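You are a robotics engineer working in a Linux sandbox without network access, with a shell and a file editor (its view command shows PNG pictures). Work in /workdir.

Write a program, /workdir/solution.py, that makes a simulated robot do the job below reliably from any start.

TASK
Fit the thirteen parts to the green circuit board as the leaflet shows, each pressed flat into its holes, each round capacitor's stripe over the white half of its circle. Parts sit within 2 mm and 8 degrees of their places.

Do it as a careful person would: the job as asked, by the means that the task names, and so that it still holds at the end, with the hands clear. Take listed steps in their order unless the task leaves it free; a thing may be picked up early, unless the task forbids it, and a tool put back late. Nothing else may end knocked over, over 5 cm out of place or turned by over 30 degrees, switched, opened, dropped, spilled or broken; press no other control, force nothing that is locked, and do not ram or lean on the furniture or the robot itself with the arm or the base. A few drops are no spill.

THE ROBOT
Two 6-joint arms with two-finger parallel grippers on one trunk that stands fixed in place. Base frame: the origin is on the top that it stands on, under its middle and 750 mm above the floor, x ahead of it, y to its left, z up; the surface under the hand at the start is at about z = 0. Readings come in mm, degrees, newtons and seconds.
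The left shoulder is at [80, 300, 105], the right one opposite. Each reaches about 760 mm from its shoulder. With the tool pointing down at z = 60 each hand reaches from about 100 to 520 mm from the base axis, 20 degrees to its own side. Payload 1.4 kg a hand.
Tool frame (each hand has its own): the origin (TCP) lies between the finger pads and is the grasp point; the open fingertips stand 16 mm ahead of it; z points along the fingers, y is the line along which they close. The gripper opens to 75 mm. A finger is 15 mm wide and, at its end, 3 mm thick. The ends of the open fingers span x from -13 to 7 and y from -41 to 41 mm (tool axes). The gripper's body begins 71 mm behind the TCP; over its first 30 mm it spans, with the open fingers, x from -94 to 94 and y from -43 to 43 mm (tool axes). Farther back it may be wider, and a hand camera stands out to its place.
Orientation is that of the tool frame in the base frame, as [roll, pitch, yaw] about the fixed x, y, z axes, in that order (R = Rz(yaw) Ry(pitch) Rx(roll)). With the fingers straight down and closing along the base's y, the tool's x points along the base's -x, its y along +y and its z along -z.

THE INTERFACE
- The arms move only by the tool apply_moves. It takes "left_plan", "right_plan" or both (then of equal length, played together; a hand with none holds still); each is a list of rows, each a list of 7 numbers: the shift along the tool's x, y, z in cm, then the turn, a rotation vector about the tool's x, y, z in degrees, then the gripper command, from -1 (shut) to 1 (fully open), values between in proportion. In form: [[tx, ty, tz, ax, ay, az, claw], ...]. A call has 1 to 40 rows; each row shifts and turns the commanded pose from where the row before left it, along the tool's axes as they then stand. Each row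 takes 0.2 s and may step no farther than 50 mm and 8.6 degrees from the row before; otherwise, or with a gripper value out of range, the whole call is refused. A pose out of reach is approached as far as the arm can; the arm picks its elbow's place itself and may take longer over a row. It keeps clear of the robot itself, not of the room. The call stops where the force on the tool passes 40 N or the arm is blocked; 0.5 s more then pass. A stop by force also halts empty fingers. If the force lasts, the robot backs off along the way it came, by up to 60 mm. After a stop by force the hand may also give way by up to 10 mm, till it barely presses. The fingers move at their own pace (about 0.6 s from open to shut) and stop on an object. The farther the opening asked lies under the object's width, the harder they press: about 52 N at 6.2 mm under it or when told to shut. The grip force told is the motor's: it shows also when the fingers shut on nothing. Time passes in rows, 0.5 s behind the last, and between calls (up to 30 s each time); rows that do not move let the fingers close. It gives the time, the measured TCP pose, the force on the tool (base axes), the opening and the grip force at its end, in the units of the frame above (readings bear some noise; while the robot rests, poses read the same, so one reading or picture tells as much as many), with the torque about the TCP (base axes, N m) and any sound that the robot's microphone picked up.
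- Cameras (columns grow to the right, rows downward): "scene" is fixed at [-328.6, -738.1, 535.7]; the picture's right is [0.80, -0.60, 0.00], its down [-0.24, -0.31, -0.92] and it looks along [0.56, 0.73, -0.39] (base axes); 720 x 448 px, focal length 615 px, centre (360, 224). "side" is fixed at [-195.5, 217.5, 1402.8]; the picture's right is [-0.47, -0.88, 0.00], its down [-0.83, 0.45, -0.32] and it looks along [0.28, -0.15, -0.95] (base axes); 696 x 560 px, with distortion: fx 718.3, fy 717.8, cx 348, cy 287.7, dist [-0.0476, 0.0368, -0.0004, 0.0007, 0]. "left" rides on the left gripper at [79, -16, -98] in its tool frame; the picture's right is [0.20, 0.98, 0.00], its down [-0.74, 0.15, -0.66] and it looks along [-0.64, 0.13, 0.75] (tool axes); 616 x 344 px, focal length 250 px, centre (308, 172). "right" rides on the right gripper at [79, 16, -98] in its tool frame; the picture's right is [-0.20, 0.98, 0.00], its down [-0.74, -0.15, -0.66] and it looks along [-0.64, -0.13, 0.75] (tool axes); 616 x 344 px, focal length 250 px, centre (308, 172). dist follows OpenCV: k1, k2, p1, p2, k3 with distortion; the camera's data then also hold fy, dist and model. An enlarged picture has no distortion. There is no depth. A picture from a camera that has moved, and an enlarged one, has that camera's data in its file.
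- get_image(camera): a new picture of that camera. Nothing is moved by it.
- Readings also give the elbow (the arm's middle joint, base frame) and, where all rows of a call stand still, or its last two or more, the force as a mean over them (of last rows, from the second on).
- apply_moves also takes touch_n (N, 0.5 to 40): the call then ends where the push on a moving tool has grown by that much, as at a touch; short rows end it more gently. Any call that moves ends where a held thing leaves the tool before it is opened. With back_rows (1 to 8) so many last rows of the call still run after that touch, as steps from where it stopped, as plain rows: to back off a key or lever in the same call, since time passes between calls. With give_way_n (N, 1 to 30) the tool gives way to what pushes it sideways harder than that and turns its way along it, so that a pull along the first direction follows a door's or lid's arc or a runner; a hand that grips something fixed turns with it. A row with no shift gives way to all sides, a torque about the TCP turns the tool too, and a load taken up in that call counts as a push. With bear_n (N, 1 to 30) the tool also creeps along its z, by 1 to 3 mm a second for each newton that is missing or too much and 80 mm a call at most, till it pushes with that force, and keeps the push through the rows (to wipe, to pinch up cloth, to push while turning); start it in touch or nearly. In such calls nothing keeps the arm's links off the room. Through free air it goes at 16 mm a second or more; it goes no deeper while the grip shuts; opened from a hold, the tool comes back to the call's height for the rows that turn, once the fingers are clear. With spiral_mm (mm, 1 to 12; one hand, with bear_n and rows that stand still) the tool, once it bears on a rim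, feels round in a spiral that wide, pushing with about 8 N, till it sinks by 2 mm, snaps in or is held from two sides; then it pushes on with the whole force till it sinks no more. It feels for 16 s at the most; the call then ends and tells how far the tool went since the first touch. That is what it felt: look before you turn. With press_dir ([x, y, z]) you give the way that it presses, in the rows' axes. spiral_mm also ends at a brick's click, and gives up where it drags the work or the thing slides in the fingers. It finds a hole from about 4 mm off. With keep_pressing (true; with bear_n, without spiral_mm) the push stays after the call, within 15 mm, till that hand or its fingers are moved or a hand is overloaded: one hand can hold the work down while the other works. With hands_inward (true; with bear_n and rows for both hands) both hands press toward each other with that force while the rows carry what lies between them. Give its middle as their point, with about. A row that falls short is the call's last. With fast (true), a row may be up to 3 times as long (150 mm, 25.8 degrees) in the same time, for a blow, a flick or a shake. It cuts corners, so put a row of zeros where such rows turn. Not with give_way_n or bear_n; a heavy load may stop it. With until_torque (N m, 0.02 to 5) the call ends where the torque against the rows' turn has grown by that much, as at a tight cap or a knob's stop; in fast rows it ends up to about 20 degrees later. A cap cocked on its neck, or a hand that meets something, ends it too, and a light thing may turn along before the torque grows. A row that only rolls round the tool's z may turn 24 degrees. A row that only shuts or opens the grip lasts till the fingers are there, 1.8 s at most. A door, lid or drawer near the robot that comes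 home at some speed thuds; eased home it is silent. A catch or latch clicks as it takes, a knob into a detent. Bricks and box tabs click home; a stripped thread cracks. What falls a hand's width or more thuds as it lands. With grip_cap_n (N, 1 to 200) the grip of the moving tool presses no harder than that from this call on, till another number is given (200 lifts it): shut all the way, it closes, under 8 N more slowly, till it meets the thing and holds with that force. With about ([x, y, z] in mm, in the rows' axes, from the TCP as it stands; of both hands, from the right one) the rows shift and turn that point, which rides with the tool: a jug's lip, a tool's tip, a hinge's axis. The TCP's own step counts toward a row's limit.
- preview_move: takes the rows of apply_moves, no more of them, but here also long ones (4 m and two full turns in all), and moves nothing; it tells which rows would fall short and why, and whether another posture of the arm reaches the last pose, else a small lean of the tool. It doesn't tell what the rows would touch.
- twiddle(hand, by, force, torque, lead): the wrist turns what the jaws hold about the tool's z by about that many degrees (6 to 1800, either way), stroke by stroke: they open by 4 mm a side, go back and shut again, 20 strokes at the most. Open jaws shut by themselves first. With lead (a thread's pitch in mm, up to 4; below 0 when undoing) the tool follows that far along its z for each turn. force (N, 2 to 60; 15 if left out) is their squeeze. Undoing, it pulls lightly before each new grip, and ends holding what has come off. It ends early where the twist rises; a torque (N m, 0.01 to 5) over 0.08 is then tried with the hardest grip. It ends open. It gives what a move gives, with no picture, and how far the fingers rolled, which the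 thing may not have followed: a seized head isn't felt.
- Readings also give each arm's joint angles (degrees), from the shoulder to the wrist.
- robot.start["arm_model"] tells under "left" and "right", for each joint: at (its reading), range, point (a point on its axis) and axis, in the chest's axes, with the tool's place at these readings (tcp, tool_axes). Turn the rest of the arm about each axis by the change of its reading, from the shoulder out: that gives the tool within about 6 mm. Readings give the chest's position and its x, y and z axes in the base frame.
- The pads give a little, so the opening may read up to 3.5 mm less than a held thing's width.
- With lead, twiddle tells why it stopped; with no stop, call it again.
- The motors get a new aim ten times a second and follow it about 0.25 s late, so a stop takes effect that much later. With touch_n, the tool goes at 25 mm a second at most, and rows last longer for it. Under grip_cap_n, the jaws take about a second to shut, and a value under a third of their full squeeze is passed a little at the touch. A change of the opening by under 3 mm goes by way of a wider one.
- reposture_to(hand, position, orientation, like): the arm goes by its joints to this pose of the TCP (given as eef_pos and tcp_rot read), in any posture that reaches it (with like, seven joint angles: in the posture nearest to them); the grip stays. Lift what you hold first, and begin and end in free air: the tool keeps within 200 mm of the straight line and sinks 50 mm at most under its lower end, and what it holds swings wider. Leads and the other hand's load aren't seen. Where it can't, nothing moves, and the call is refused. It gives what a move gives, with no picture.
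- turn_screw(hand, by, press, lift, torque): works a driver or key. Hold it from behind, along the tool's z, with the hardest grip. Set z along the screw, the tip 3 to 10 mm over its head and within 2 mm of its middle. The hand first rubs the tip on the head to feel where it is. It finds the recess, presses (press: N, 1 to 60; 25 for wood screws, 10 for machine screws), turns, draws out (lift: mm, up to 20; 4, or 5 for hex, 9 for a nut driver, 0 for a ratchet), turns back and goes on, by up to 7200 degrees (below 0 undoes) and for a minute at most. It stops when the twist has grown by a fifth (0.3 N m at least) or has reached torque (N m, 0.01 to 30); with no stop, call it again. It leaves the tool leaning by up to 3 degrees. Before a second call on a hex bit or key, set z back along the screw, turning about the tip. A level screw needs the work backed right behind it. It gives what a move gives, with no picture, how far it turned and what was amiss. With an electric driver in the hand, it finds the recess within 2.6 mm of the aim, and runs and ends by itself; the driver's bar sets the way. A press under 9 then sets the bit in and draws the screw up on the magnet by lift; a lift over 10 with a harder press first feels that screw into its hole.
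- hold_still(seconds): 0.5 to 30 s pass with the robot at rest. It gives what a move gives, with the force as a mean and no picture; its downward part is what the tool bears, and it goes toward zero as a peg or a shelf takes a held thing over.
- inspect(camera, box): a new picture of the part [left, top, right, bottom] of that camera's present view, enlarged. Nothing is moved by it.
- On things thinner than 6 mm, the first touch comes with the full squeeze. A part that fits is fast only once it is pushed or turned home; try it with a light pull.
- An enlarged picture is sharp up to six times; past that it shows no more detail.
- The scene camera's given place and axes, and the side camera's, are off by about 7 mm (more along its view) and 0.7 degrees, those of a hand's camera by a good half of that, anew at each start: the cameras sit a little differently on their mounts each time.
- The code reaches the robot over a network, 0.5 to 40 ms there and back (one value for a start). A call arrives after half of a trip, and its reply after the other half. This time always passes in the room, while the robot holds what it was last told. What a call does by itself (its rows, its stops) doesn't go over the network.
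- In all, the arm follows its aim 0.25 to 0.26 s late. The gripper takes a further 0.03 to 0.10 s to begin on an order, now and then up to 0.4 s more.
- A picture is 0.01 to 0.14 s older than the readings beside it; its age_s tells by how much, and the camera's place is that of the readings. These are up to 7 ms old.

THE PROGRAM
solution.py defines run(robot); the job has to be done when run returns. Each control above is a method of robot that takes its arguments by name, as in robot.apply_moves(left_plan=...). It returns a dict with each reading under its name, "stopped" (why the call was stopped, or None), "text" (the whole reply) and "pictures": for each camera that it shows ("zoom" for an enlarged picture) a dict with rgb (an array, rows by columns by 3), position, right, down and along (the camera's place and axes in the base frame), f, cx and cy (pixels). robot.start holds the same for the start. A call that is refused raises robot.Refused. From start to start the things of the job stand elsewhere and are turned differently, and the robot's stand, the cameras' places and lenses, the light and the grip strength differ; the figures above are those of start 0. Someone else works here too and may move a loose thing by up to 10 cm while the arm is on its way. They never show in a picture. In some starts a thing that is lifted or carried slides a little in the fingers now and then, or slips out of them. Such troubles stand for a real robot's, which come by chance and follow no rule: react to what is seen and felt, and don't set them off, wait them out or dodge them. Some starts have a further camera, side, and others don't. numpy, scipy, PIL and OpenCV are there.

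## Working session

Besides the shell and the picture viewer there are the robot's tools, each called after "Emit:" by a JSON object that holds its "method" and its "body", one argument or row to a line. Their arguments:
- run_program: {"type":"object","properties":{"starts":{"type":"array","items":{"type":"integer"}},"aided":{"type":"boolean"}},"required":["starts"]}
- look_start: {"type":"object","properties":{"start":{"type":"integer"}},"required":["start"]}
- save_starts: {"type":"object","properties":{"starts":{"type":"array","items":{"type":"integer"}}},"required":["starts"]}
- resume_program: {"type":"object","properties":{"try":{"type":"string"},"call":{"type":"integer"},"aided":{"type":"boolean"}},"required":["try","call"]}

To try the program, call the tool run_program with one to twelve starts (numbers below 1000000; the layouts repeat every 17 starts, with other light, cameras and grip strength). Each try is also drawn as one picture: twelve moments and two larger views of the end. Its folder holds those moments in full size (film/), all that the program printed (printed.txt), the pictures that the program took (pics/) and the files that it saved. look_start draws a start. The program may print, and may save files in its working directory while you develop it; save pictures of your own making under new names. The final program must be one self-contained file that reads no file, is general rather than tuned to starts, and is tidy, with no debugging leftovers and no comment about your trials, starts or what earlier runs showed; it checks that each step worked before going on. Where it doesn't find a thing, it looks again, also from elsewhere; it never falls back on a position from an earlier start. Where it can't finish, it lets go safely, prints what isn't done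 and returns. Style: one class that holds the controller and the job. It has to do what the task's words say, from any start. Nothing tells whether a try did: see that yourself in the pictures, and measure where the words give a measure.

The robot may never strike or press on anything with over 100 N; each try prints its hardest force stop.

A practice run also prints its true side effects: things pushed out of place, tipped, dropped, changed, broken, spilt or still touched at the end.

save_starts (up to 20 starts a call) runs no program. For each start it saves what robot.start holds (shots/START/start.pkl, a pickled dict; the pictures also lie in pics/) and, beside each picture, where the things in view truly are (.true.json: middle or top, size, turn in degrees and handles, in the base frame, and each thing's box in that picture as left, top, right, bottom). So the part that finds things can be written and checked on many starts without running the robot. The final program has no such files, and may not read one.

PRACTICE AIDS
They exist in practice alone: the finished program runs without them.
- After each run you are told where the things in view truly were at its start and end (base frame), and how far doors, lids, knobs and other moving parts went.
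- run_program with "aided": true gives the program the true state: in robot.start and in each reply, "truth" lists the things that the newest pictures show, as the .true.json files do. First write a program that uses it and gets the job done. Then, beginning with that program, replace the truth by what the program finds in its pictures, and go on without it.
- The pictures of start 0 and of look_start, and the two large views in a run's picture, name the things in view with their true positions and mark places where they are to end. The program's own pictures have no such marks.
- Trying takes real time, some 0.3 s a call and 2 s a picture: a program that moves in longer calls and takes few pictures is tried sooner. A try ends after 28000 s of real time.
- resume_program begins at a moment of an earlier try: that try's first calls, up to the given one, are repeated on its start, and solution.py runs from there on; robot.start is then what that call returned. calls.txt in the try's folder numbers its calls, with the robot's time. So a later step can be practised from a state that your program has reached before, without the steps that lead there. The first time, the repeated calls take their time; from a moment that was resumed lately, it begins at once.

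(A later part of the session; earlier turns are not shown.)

```bash
cd /workdir && ls && wc -l src/*.py
```

```text
__pycache__
ba0.py
brd0.py
build.py
dev.py
devcal.py
dims.py
fing.py
fing2.py
fr.py
ho.py
hyst.py
kfit.py
kfit2.py
kin.py
mont.py
opt.json
optdim.py
pics
por.py
prep8.py
rig.py
runs
shots
solution.py
src
start0
t_board.py
t_body.py
t_body2.py
t_body3.py
t_body4.py
t_body5.py
t_cal.py
t_cal10.py
t_cal11.py
t_cal2.py
t_cal3.py
t_cal4.py
t_cal5.py
t_cal6.py
t_cal7.py
t_cal8.py
t_cal9.py
t_fit.py
t_ins1.py
t_ins2.py
t_mem.py
t_plan.py
t_prof.py
t_st.py
tmp
views.py
vis0.py
x_cal.py
x_dev.py
x_dock.py
x_ins.py
x_prev.py
x_stair.py
x_stiff.py
   189 src/a_geom.py
   104 src/b_shapes.py
   138 src/c_parts.py
   150 src/d_fit.py
   233 src/e_search.py
   108 src/f_board.py
   103 src/g_space.py
    67 src/h_errors.py
   111 src/i_grasps.py
   289 src/m_control.py
    52 src/n_calibrate.py
    98 src/o_survey.py
   131 src/p_plan.py
   234 src/q_handle.py
    81 src/r_job.py
  2088 total
```

```bash
cd /workdir && cat src/a_geom.py src/b_shapes.py src/c_parts.py
```

```text
import time
from functools import lru_cache
from types import SimpleNamespace as Record

import cv2
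import numpy as np
from scipy.spatial import ConvexHull
from scipy.spatial.transform import Rotation

# Units: millimetres and degrees. A pose is a 4 x 4 matrix; most helpers take stacks of them.
HANDS = ("left", "right")
SIDE = {"left": 1.0, "right": -1.0}
OTHER = {"left": "right", "right": "left"}
UP = np.array([0.0, 0.0, 1.0])


# ---------------------------------------------------------------- poses

def unit(v):
    v = np.asarray(v, float)
    return v / np.maximum(np.linalg.norm(v, axis=-1, keepdims=True), 1e-12)


def rot(vec):
    """Rotation matrices of rotation vectors."""
    vec = np.radians(np.asarray(vec, float))
    if vec.ndim == 1:
        return cv2.Rodrigues(vec)[0]
    return Rotation.from_rotvec(vec.reshape(-1, 3)).as_matrix().reshape(vec.shape + (3,))


def rotvec(R):
    """Rotation vectors of rotation matrices or poses."""
    R = np.asarray(R)[..., :3, :3]
    return Rotation.from_matrix(R.reshape(-1, 3, 3)).as_rotvec(degrees=True).reshape(R.shape[:-1])


def pose(R=None, p=(0, 0, 0)):
    R = np.eye(3) if R is None else np.asarray(R, float)
    p = np.asarray(p, float)
    T = np.zeros(np.broadcast_shapes(R.shape[:-2], p.shape[:-1]) + (4, 4))
    T[..., :3, :3], T[..., :3, 3], T[..., 3, 3] = R, p, 1.0
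    return T


def shift(*p):
    return pose(None, np.ravel(p))


def turn(*vec):
    return pose(rot(np.ravel(vec)))


def twist(x):
    """Pose of six numbers: a shift and a rotation vector."""
    x = np.asarray(x, float)
    return pose(rot(x[..., 3:]), x[..., :3])


def untwist(T):
    return np.concatenate([T[..., :3, 3], rotvec(T)], -1)


def inv(T):
    R = np.swapaxes(T[..., :3, :3], -1, -2)
    return pose(R, -(R @ T[..., :3, 3:])[..., 0])


def carry(T, points):
    """Points (n x 3) taken through a pose or a stack of poses."""
    return np.asarray(points, float) @ np.swapaxes(T[..., :3, :3], -1, -2) + T[..., None, :3, 3]


def angle_between(A, B):
    trace = np.einsum("...ij,...ij->...", A[..., :3, :3], B[..., :3, :3])
    return np.degrees(np.arccos(np.clip((trace - 1) / 2, -1, 1)))


def distance(A, B):
    return np.linalg.norm(A[..., :3, 3] - B[..., :3, 3], axis=-1)


def blend(A, B, t):
    """Poses on the straight way from A to B at the fractions t."""
    t = np.asarray(t, float)[:, None]
    return pose(A[:3, :3] @ rot(t * rotvec(inv(A) @ B)), A[:3, 3] + t * (B[:3, 3] - A[:3, 3]))


def batches(rows, size):
    return np.array_split(rows, len(rows) // size + 1)


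def wrap(degrees):
    return (degrees + 180.0) % 360.0 - 180.0


# ---------------------------------------------------------------- the arms

BASE_X, BASE_Y, SHOULDER_X, SHOULDER_Z = 60.0, 300.0, 20.0, 105.0
UPPER_ARM, FOREARM, WRIST = 264.0, (245.0, 60.0), 74.0
WRIST_TO_TCP = np.array([44.0, 0.0, 166.3])
JOINT_LOW = np.array([-148.0, -88.0, 2.0, -88.0, 2.0, -118.0])
JOINT_HIGH = np.array([173.0, 118.0, 175.0, 88.0, 178.0, 118.0])
JOINT_COLUMNS = [0, 1, 3, 4, 5, 6]
TOOL_AXES = np.array([[0.0, 0.0, 1.0], [0.0, 1.0, 0.0], [-1.0, 0.0, 0.0]])
TOOL_DOWN = np.diag([-1.0, 1.0, -1.0])
STIFFNESS = np.array([1.3, 1.3, 1.3, 0.17, 0.17, 0.17])


def axis_rot(axis, degrees):
    a = np.radians(degrees)
    c, s = np.cos(a), np.sin(a)
    i, j = (axis + 1) % 3, (axis + 2) % 3
    R = np.zeros(np.shape(a) + (3, 3))
    R[..., axis, axis], R[..., i, i], R[..., j, j], R[..., j, i], R[..., i, j] = 1.0, c, c, s, -s
    return R


def chain(hand, q):
    """Tool pose, a point on each joint's axis, and the axes, at the joint angles q."""
    q = np.asarray(q, float)
    s = SIDE[hand]
    R0 = axis_rot(2, -s * q[..., 0])
    R1 = R0 @ axis_rot(1, q[..., 1])
    R2 = R0 @ axis_rot(1, q[..., 1] + q[..., 2] - 90)
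    R3 = R0 @ axis_rot(1, q[..., 1] + q[..., 2] + q[..., 3] - 90)
    R4 = R3 @ axis_rot(2, s * (q[..., 4] - 90))
    R5 = R4 @ axis_rot(0, -s * q[..., 5]) @ TOOL_AXES
    base = np.broadcast_to([BASE_X, s * BASE_Y, SHOULDER_Z], R0.shape[:-1])
    shoulder = base + SHOULDER_X * R0[..., 0]
    elbow = shoulder + UPPER_ARM * R1[..., 2]
    pitch = elbow + FOREARM[0] * R2[..., 0] + FOREARM[1] * R2[..., 2]
    wrist = pitch + WRIST * R3[..., 0]
    points = np.stack([base, shoulder, elbow, pitch, wrist, wrist], -2)
    axes = np.stack([-s * R0[..., 2], R0[..., 1], R0[..., 1], R0[..., 1], s * R3[..., 2], -s * R4[..., 0]], -2)
    return pose(R5, wrist + R5 @ WRIST_TO_TCP), points, axes


def forward(hand, q):
    return chain(hand, q)[0]


def inverse(hand, T):
    """Joint angles of tool poses, and how far these lie inside the joints' ranges (below 0: outside)."""
    s = SIDE[hand]
    R = T[..., :3, :3]
    wrist = T[..., :3, 3] - R @ WRIST_TO_TCP - [BASE_X, s * BASE_Y, SHOULDER_Z]
    yaw = np.degrees(np.arctan2(wrist[..., 1], wrist[..., 0]))
    local = axis_rot(2, -yaw) @ R @ TOOL_AXES.T
    swing = np.degrees(np.arcsin(np.clip(local[..., 1, 0], -1, 1)))
    pitch = 70 + wrap(np.degrees(np.arctan2(-local[..., 2, 0], local[..., 0, 0])) - 70)
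    roll = np.degrees(np.arctan2(-local[..., 1, 2], local[..., 1, 1]))
    out = np.hypot(wrist[..., 0], wrist[..., 1]) - SHOULDER_X - WRIST * np.cos(np.radians(pitch))
    rise = wrist[..., 2] + WRIST * np.sin(np.radians(pitch))
    fore = np.hypot(*FOREARM)
    cosine = (out ** 2 + rise ** 2 - UPPER_ARM ** 2 - fore ** 2) / (2 * UPPER_ARM * fore)
    bend = np.arccos(np.clip(cosine, -1, 1))
    lean = np.degrees(np.arctan2(out, rise) - np.arctan2(fore * np.sin(bend), UPPER_ARM + fore * np.cos(bend)))
    elbow = np.degrees(bend + np.arctan2(FOREARM[1], FOREARM[0]))
    q = np.stack([-s * yaw, lean, elbow, pitch + 90 - lean - elbow, 90 + s * swing, -s * roll], -1)
    room = np.minimum(q - JOINT_LOW, JOINT_HIGH - q).min(-1)
    return q, np.minimum(room, np.where(np.abs(cosine) < 1, np.degrees(bend) - 12, -1e3 * np.abs(cosine)))


def gravity_torque(hand, q):
    """Rough torque (N m) of the arm's own weight about each joint."""
    T, points, axes = chain(hand, q)
    grip = carry(T, [[-40, 0, -85]])[..., 0, :]
    centres = [(points[..., k, :] + points[..., k + 1, :]) / 2 for k in (1, 2, 3)] + [points[..., 5, :], grip]
    torque = np.zeros(np.shape(q))
    for last, (mass, centre) in enumerate(zip((1.2, 0.9, 0.45, 0.4, 0.6), centres), 2):
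        lever = np.cross(centre[..., None, :] - points, -UP)
        torque[..., :last] += 9.81e-3 * mass * (lever * axes).sum(-1)[..., :last]
    return torque


def push_leads(hand, q, point, force):
    """How far the soft joints' commands must lead for a point of the tool frame to push with a force."""
    T, points, axes = chain(hand, q)
    return np.cross(axes, carry(T, [point]) - points) @ force / 1000 / STIFFNESS


def camera_mount(hand):
    """The hand camera's designed pose in the tool frame."""
    s = SIDE[hand]
    right = unit([0.2030 * s, 0.9792, 0.0])
    along = unit([-0.6429, 0.1333 * s, 0.7543])
    along = unit(along - right * (along @ right))
    return pose(np.stack([right, np.cross(along, right), along], 1), [79.0, -16.0 * s, -98.0])


# ---------------------------------------------------------------- shapes

PAINTS = ("dark", "metal", "light", "yellow", "blue", "green", "cream", "copper", "red")
PIN_LENGTH, PIN_RADIUS = 4.7, 0.48


def corners(x, y, z):
    """The corners of a box; each span is a pair or a half width."""
    spans = [(-s, s) if np.isscalar(s) else s for s in (x, y, z)]
    return np.array(np.meshgrid(*spans, indexing="ij"), float).reshape(3, -1).T


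def bevelled(x, y, z, bevel):
    points = corners(x, y, z)
    inward = bevel * np.sign(points.mean(0) - points)
    return np.concatenate([points + inward * keep for keep in 1 - np.eye(3)])


def lathe(profile, at=(0, 0, 0), axis=2, sides=32):
    """The points of a round body, from (radius, height) pairs."""
    a = (np.arange(sides) + 0.5) * 2 * np.pi / sides
    rings = [np.c_[r * np.cos(a), r * np.sin(a), np.full(sides, h)] for r, h in profile]
    return np.roll(np.concatenate(rings), axis + 1, axis=1) + at


def faces_of(points):
    """The planes that bound a convex body: rows (n, d), with n . x + d below 0 inside."""
    return np.unique(ConvexHull(points).equations.round(5), axis=0)


def bundle(bodies):
    """Convex bodies, each given by its planes, packed for ray tests."""
    return Record(planes=np.concatenate(bodies).astype(np.float32), first=np.cumsum([0] + [len(b) for b in bodies[:-1]]))


def hidden(pack, points, eye, grow):
    """Which points a packed set of bodies, grown by a margin, hides from the eye."""
    if len(points) > 5000:
        return np.concatenate([hidden(pack, some, eye, grow) for some in batches(points, 4000)])
    normals, offsets = pack.planes[:, :3], pack.planes[:, 3:] - np.float32(grow)
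    here = normals @ points.T.astype(np.float32) + offsets
    there = normals @ eye.astype(np.float32)[:, None] + offsets
    crossing = here / (here - there + np.float32(1e-9))
    enter = np.where(here > 0, np.where(there > 0, 2, crossing), 0)
    leave = np.where(there > 0, crossing, 1)
    return (np.maximum.reduceat(enter, pack.first) < np.minimum.reduceat(leave, pack.first)).any(0)


def piece(points, paint, outline=1.0, crease=0.4, hides=True):
    """A convex piece of a model. Its outline and its creases count by these weights."""
    return Record(points=np.asarray(points, float), paint=paint, outline=outline, crease=crease, hides=hides)


def pins(*places):
    profile = [(0.1, -PIN_LENGTH), (PIN_RADIUS, 1.2 - PIN_LENGTH), (PIN_RADIUS, 0.0)]
    return [piece(lathe(profile, (x, y, 0), sides=8), "metal", 1.6, 0.0, False) for x, y in places]


def mark(start, end, normal):
    """A line between two paints on a model's face, as rows of its edge table."""
    count = max(1, round(np.linalg.norm(end - start) / 0.9))
    points = start + (np.arange(count)[:, None] + 0.5) / count * (end - start)
    return np.c_[points, np.tile(np.r_[unit(end - start), normal, normal, 0.0, 1.2], (count, 1))]


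def build_model(pieces, marks=(), spacing=0.9):
    """Sample points on the edges and the faces of the pieces.

    An edge row holds a point, a direction, the two faces' normals, and its weights as outline and as crease.
    A spot row holds a point, a normal, an area and a paint.
    """
    edges, spots = list(marks), []
    rng = np.random.default_rng(0)
    for p in pieces:
        hull = ConvexHull(p.points)
        normals = hull.equations[:, :3]
        one, corner = np.divmod(np.arange(hull.neighbors.size), 3)
        two = hull.neighbors.ravel()
        fold = (normals[one] * normals[two]).sum(1)
        keep = (one < two) & (fold < 0.9995)
        one, two, corner, fold = one[keep], two[keep], corner[keep], fold[keep]
        start = p.points[hull.simplices[one, (corner + 1) % 3]]
        along = p.points[hull.simplices[one, (corner + 2) % 3]] - start
        length = np.linalg.norm(along, axis=1)
        count = np.maximum(1, np.round(length / spacing)).astype(int)
        k = np.repeat(np.arange(len(count)), count)
        t = (np.arange(len(k)) - (np.cumsum(count) - count)[k] + 0.5) / count[k]
        share = np.minimum(length / count, 2 * spacing)[k] * (length[k] > 0.35)
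        edges.append(np.c_[start[k] + t[:, None] * along[k], unit(along)[k], normals[one[k]], normals[two[k]],
                           share * p.outline, share * p.crease * (fold[k] < 0.85)])
        triangles = p.points[hull.simplices]
        area = np.linalg.norm(np.cross(triangles[:, 1] - triangles[:, 0], triangles[:, 2] - triangles[:, 0]), axis=1) / 2
        count = int(np.ceil(area.sum() / 4))
        k = np.searchsorted(np.cumsum(area), (np.arange(count) + 0.5) * area.sum() / count)
        places = np.einsum("nc,ncd->nd", rng.dirichlet(np.ones(3), count), triangles[k])
        spots.append(np.c_[places, normals[k], np.full(count, area.sum() / count), np.full(count, PAINTS.index(p.paint))])
    edges, spots = np.concatenate(edges), np.concatenate(spots)
    cloud = np.concatenate([p.points for p in pieces])
    middle = (cloud.min(0) + cloud.max(0)) / 2
    return Record(edges=edges[edges[:, 12] + edges[:, 13] > 0], spots=spots, middle=middle, sketches=None, line_width=0.0, swell=1.2,
                  radius=np.linalg.norm(cloud - middle, axis=1).max(),
                  body=bundle([faces_of(p.points) for p in pieces if p.hides]))


# ---------------------------------------------------------------- the parts and the fingers

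# For each kind: the size of its body, its pins, the paint that marks it out, and whether it is round.
# A part's origin is the middle of its underside; fitted, its axes are the board's.
KINDS = {"terminal": ((12, 16, 15), ((-2, -3.8), (-2, 3.8)), "green", False),
         "inlet": ((16, 24, 15), ((5, -4.3), (5, 4.3)), "dark", False),
         "varistor": ((8, 18, 20), ((0, -3.8), (0, 3.8)), "blue", False),
         "film capacitor": ((10, 26, 19), ((0, -11), (0, 11)), "yellow", False),
         "coil": ((13.2, 13.2, 22), ((-3, 0), (3, 0)), "copper", True),
         "choke": ((24, 18, 23.5), ((-6.5, -5), (6.5, -5), (-6.5, 5), (6.5, 5)), "copper", False),
         "small capacitor": ((12.6, 12.6, 25), ((-2.5, 0), (2.5, 0)), "green", True),
         "transformer": ((36, 38, 30), ((-8, 15), (8, 15), (-13, -15), (13, -15)), "yellow", False),
         "large capacitor": ((25, 25, 32), ((-5, 0), (5, 0)), "dark", True),
         "silver heat sink": ((36, 14, 32), ((-14, 1), (14, 1), (0, -4.6)), "metal", False),
         "black heat sink": ((36, 14, 32), ((-14, 1), (14, 1), (0, -4.6)), "dark", False)}
STRIPE = 36.0


def capacitor_model(radius, height, disc, sleeve, stripe, legs):
    """A can with a crimped rim and a bright lid, its stripe toward -x."""
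    can = [(radius - 0.55, 2.75), (radius, 3.6), (radius, height - 0.75), (radius - 0.75, height)]
    rim = [(radius - 0.75, 0.0), (radius, 0.75), (radius, 2.0), (radius - 0.55, 2.75)]
    pieces = [piece(lathe(can), sleeve), piece(lathe(rim), sleeve, crease=0.0),
              piece(lathe([(disc, height - 1), (disc, height + 0.15)]), "light", 1.2, 1.2, False)]
    marks = []
    for out in axis_rot(2, [180 - STRIPE, 180 + STRIPE])[:, :, 0]:
        side, lid = out * (radius + 0.1), UP * (height + 0.1)
        marks += [mark(side + 3.8 * UP, side + (height - 0.8) * UP, out), mark(lid + disc * out, lid + (radius - 0.8) * out, UP)]
    model = build_model(pieces + legs, marks)
    x, y, z = model.spots[:, :3].T
    out = np.hypot(x, y)
    model.spots[(x < -out * np.cos(np.radians(STRIPE))) & (out > disc) & (z > 0.2), 7] = PAINTS.index(stripe)
    return model


def part_model(name):
    """What a kind of part looks like."""
    legs, paint = pins(*KINDS[name][1]), KINDS[name][2]
    if name == "small capacitor":
        return capacitor_model(6.4, 25.2, 4.0, paint, "cream", legs)
    if name == "large capacitor":
        return capacitor_model(12.5, 32.1, 7.8, paint, "light", legs)
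    if name == "film capacitor":
        pieces = [piece(bevelled(5.02, 13.05, (0, 19.35), 0.8), paint)]
    elif name == "varistor":
        pieces = [piece(bevelled(4.02, 9.04, (0, 20.35), 0.8), paint)]
    elif name == "terminal":
        pieces = [piece(bevelled(6.04, 8.05, (0, 15.3), 0.8), paint)]
        for y in (-3.83, 3.83):
            pieces += [piece(lathe([(2.5, 14.5), (2.5, 15.6)], (-2, y, 0), sides=12), "metal", 1.2, 1.2, False),
                       piece(corners((5, 6.15), (y - 2.2, y + 2.2), (2.5, 8.1)), "dark", 1.2, 1.2, False)]
    elif name == "inlet":
        pieces = [piece(bevelled((-1, 8.03), 12.05, (0, 15.2), 0.5), paint),
                  piece(bevelled((-8.03, -1), 12.05, (0, 15.2), 0.25), paint),
                  piece(corners((-8.1, -7), 10.1, (3.0, 13.0)), paint, 0.7, 0.7, False)]
        pieces += [piece(corners((3, 8.25), (y - 1.45, y + 1.45), (0, 15.4)), "metal", 1.2, 0.3, False) for y in (-4.3, 4.3)]
    elif name == "choke":
        pieces = [piece(bevelled(12.03, 9.03, (0, 3.2), 0.3), "dark"), piece(bevelled(12.1, 2.5, (20.5, 23.55), 0.3), "dark")]
        pieces += [piece(corners((x - 0.5, x + 0.5), 9, (3.2, 20.4)), "dark", 0.7, 0.2) for x in (-8.8, 0, 8.8)]
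        pieces += [piece(lathe([(8.1, x - 3.9), (8.1, x + 3.9)], (0, 0, 11.8), 0, 24), paint) for x in (-4.4, 4.4)]
        pieces += [piece(corners((x - 1.2, x + 1.2), 2.5, (3.2, 20.5)), "dark", 0.7, 0.3) for x in (-10.7, 10.7)]
    elif name == "transformer":
        pieces = [piece(bevelled(17, 19, (0, 4.8), 0.4), "dark"), piece(bevelled(18, 13, (4.8, 30.1), 1.2), paint),
                  piece(np.r_[corners(11.1, 12.4, (7, 26.8)), corners(6.5, 17.6, (10, 24))], paint, 0.4, 0.0),
                  piece(lathe([(2.8, 29), (2.8, 30.3)], (-12, -9.25, 0), sides=16), "red", 3.0, 3.0, False)]
    elif name == "coil":
        pieces = [piece(lathe([(6.15, 0), (6.55, 0.4), (6.55, 2.7)]), "dark"),
                  piece(lathe([(6.5, 2.7), (6.5, 18.7)]), paint, crease=0.1),
                  piece(lathe([(4.1, 18.7), (4.1, 21.35), (3.6, 21.85)], sides=24), "dark")]
    else:
        pieces = [piece(bevelled(18, (-2.2, 0.6), (0, 32.15), 0.2), paint), piece(bevelled(7.8, (-6.9, -2.2), (4, 24.2), 0.3), "dark"),
                  piece(lathe([(2.6, -7.9), (2.6, -6.9)], (0, 0, 19.4), 1, 16), "metal", hides=False)]
        pieces += [piece(corners((x - 0.6, x + 0.6), (0.6, 6.85), (0, 32.15)), paint, 0.5, 0.15) for x in np.linspace(-17.4, 17.4, 7)]
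        pieces += [piece(corners((x - 0.5, x + 0.5), (-4.9, -4.3), (0, 4)), "metal", 0.4, 0.0, False) for x in (-5.4, 0, 5.4)]
    return build_model(pieces + legs)


def resting_poses(cloud, weight_at):
    """The poses in which a convex body stays put on a level floor."""
    hull = ConvexHull(cloud)
    poses = []
    for plane in np.unique(hull.equations.round(4), axis=0):
        face = cloud[np.abs(cloud @ plane[:3] + plane[3]) < 0.02]
        axis = np.cross(plane[:3], -UP)
        tilt = np.degrees(np.arccos(np.clip(-plane[2], -1, 1)))
        T = pose(rot(tilt * (unit(axis) if np.linalg.norm(axis) > 1e-6 else np.array([1.0, 0, 0]))), [0, 0, -plane[3]])
        outline = cv2.convexHull(carry(T, face)[:, :2].astype(np.float32))
        if cv2.pointPolygonTest(outline, tuple(carry(T, [weight_at])[0, :2]), True) > 0.3:
            poses.append(T)
    return np.array(poses)


def build_kind(name):
    size, places, paint, is_round = KINDS[name]
    size = np.array(size, float)
    centre = np.array([0, 0, size[2] / 2])
    flips = [(0, 0, 0), (180, 0, 0)] + ([] if is_round else [(0, 180, 0), (0, 0, 180)])
    twins = twist([(0, 0, 0) + f for f in flips])
    if is_round:
        twins = (twins[:, None] @ pose(axis_rot(2, np.arange(0, 360, 10.0)))).reshape(-1, 4, 4)
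        body = lathe([(size[0] / 2, 0), (size[0] / 2, size[2])], sides=12)
    else:
        body = corners(size[0] / 2, size[1] / 2, (0, size[2]))
        for axis in range(3):
            if abs(size[axis - 1] - size[axis - 2]) < 2.5:
                twins = np.concatenate([twins, twins @ turn(90 * np.eye(3)[axis])])
    tips = np.array([(x, y, -PIN_LENGTH) for x, y in places])
    rests = resting_poses(np.r_[body, tips], centre)
    if name == "large capacitor":
        rests = np.concatenate([rests, [shift(0, 0, PIN_LENGTH)] * 4])
    low, high = np.r_[-size[:2] / 2, -PIN_LENGTH], size * (0.5, 0.5, 1)
    cells = np.ceil((high - low) / 14).astype(int)
    middles = low + (np.indices(cells).reshape(3, -1).T + 0.5) * (high - low) / cells
    balls = np.c_[middles, np.full(len(middles), 0.42 * np.linalg.norm((high - low) / cells))]
    either_way = name in ("film capacitor", "varistor", "coil", "choke")
    return Record(name=name, size=size, centre=centre, paint=paint, round=is_round, body=body, tips=tips, balls=balls,
                  model=part_model(name), twins=shift(centre) @ twins @ shift(-centre),
                  rests=np.concatenate([rests, [np.eye(4)]]), symmetries=pose(axis_rot(2, [0.0, 180.0][:1 + either_way])))


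# Cuts through a finger from its tip back: z, least and most x, and y of its inner and outer face beyond half the opening.
FINGER = np.array([(16.0, -4.6, 7.0, 0.0, 1.8), (0.2, -19.0, 7.3, 0.05, 4.4), (-13.0, -29.4, 7.4, 0.7, 6.6),
                   (-31.0, -47.8, 7.6, 1.8, 14.0), (-44.0, -69.0, 7.8, 2.6, 20.0), (-53.0, -94.0, 8.0, 3.2, 24.0),
                   (-70.0, -94.0, 8.0, 4.0, 24.0)])
OPEN = 75.0


def finger_points(width, side, cuts):
    return np.array([(x, side * (width / 2 + y), z) for z, *spans in FINGER[cuts] for x in spans[:2] for y in spans[2:]])


@lru_cache(maxsize=None)
def finger_screen(width):
    """The fingers and the gripper's body as convex bodies in the tool frame."""
    bodies = [finger_points(width, side, cuts) for side in (-1, 1) for cuts in ([0, 1, 2], [2, 3], [3, 4, 5, 6])]
    return bundle([faces_of(b) for b in bodies + [corners((-94, 7), 43, (-95, -62))]])
```

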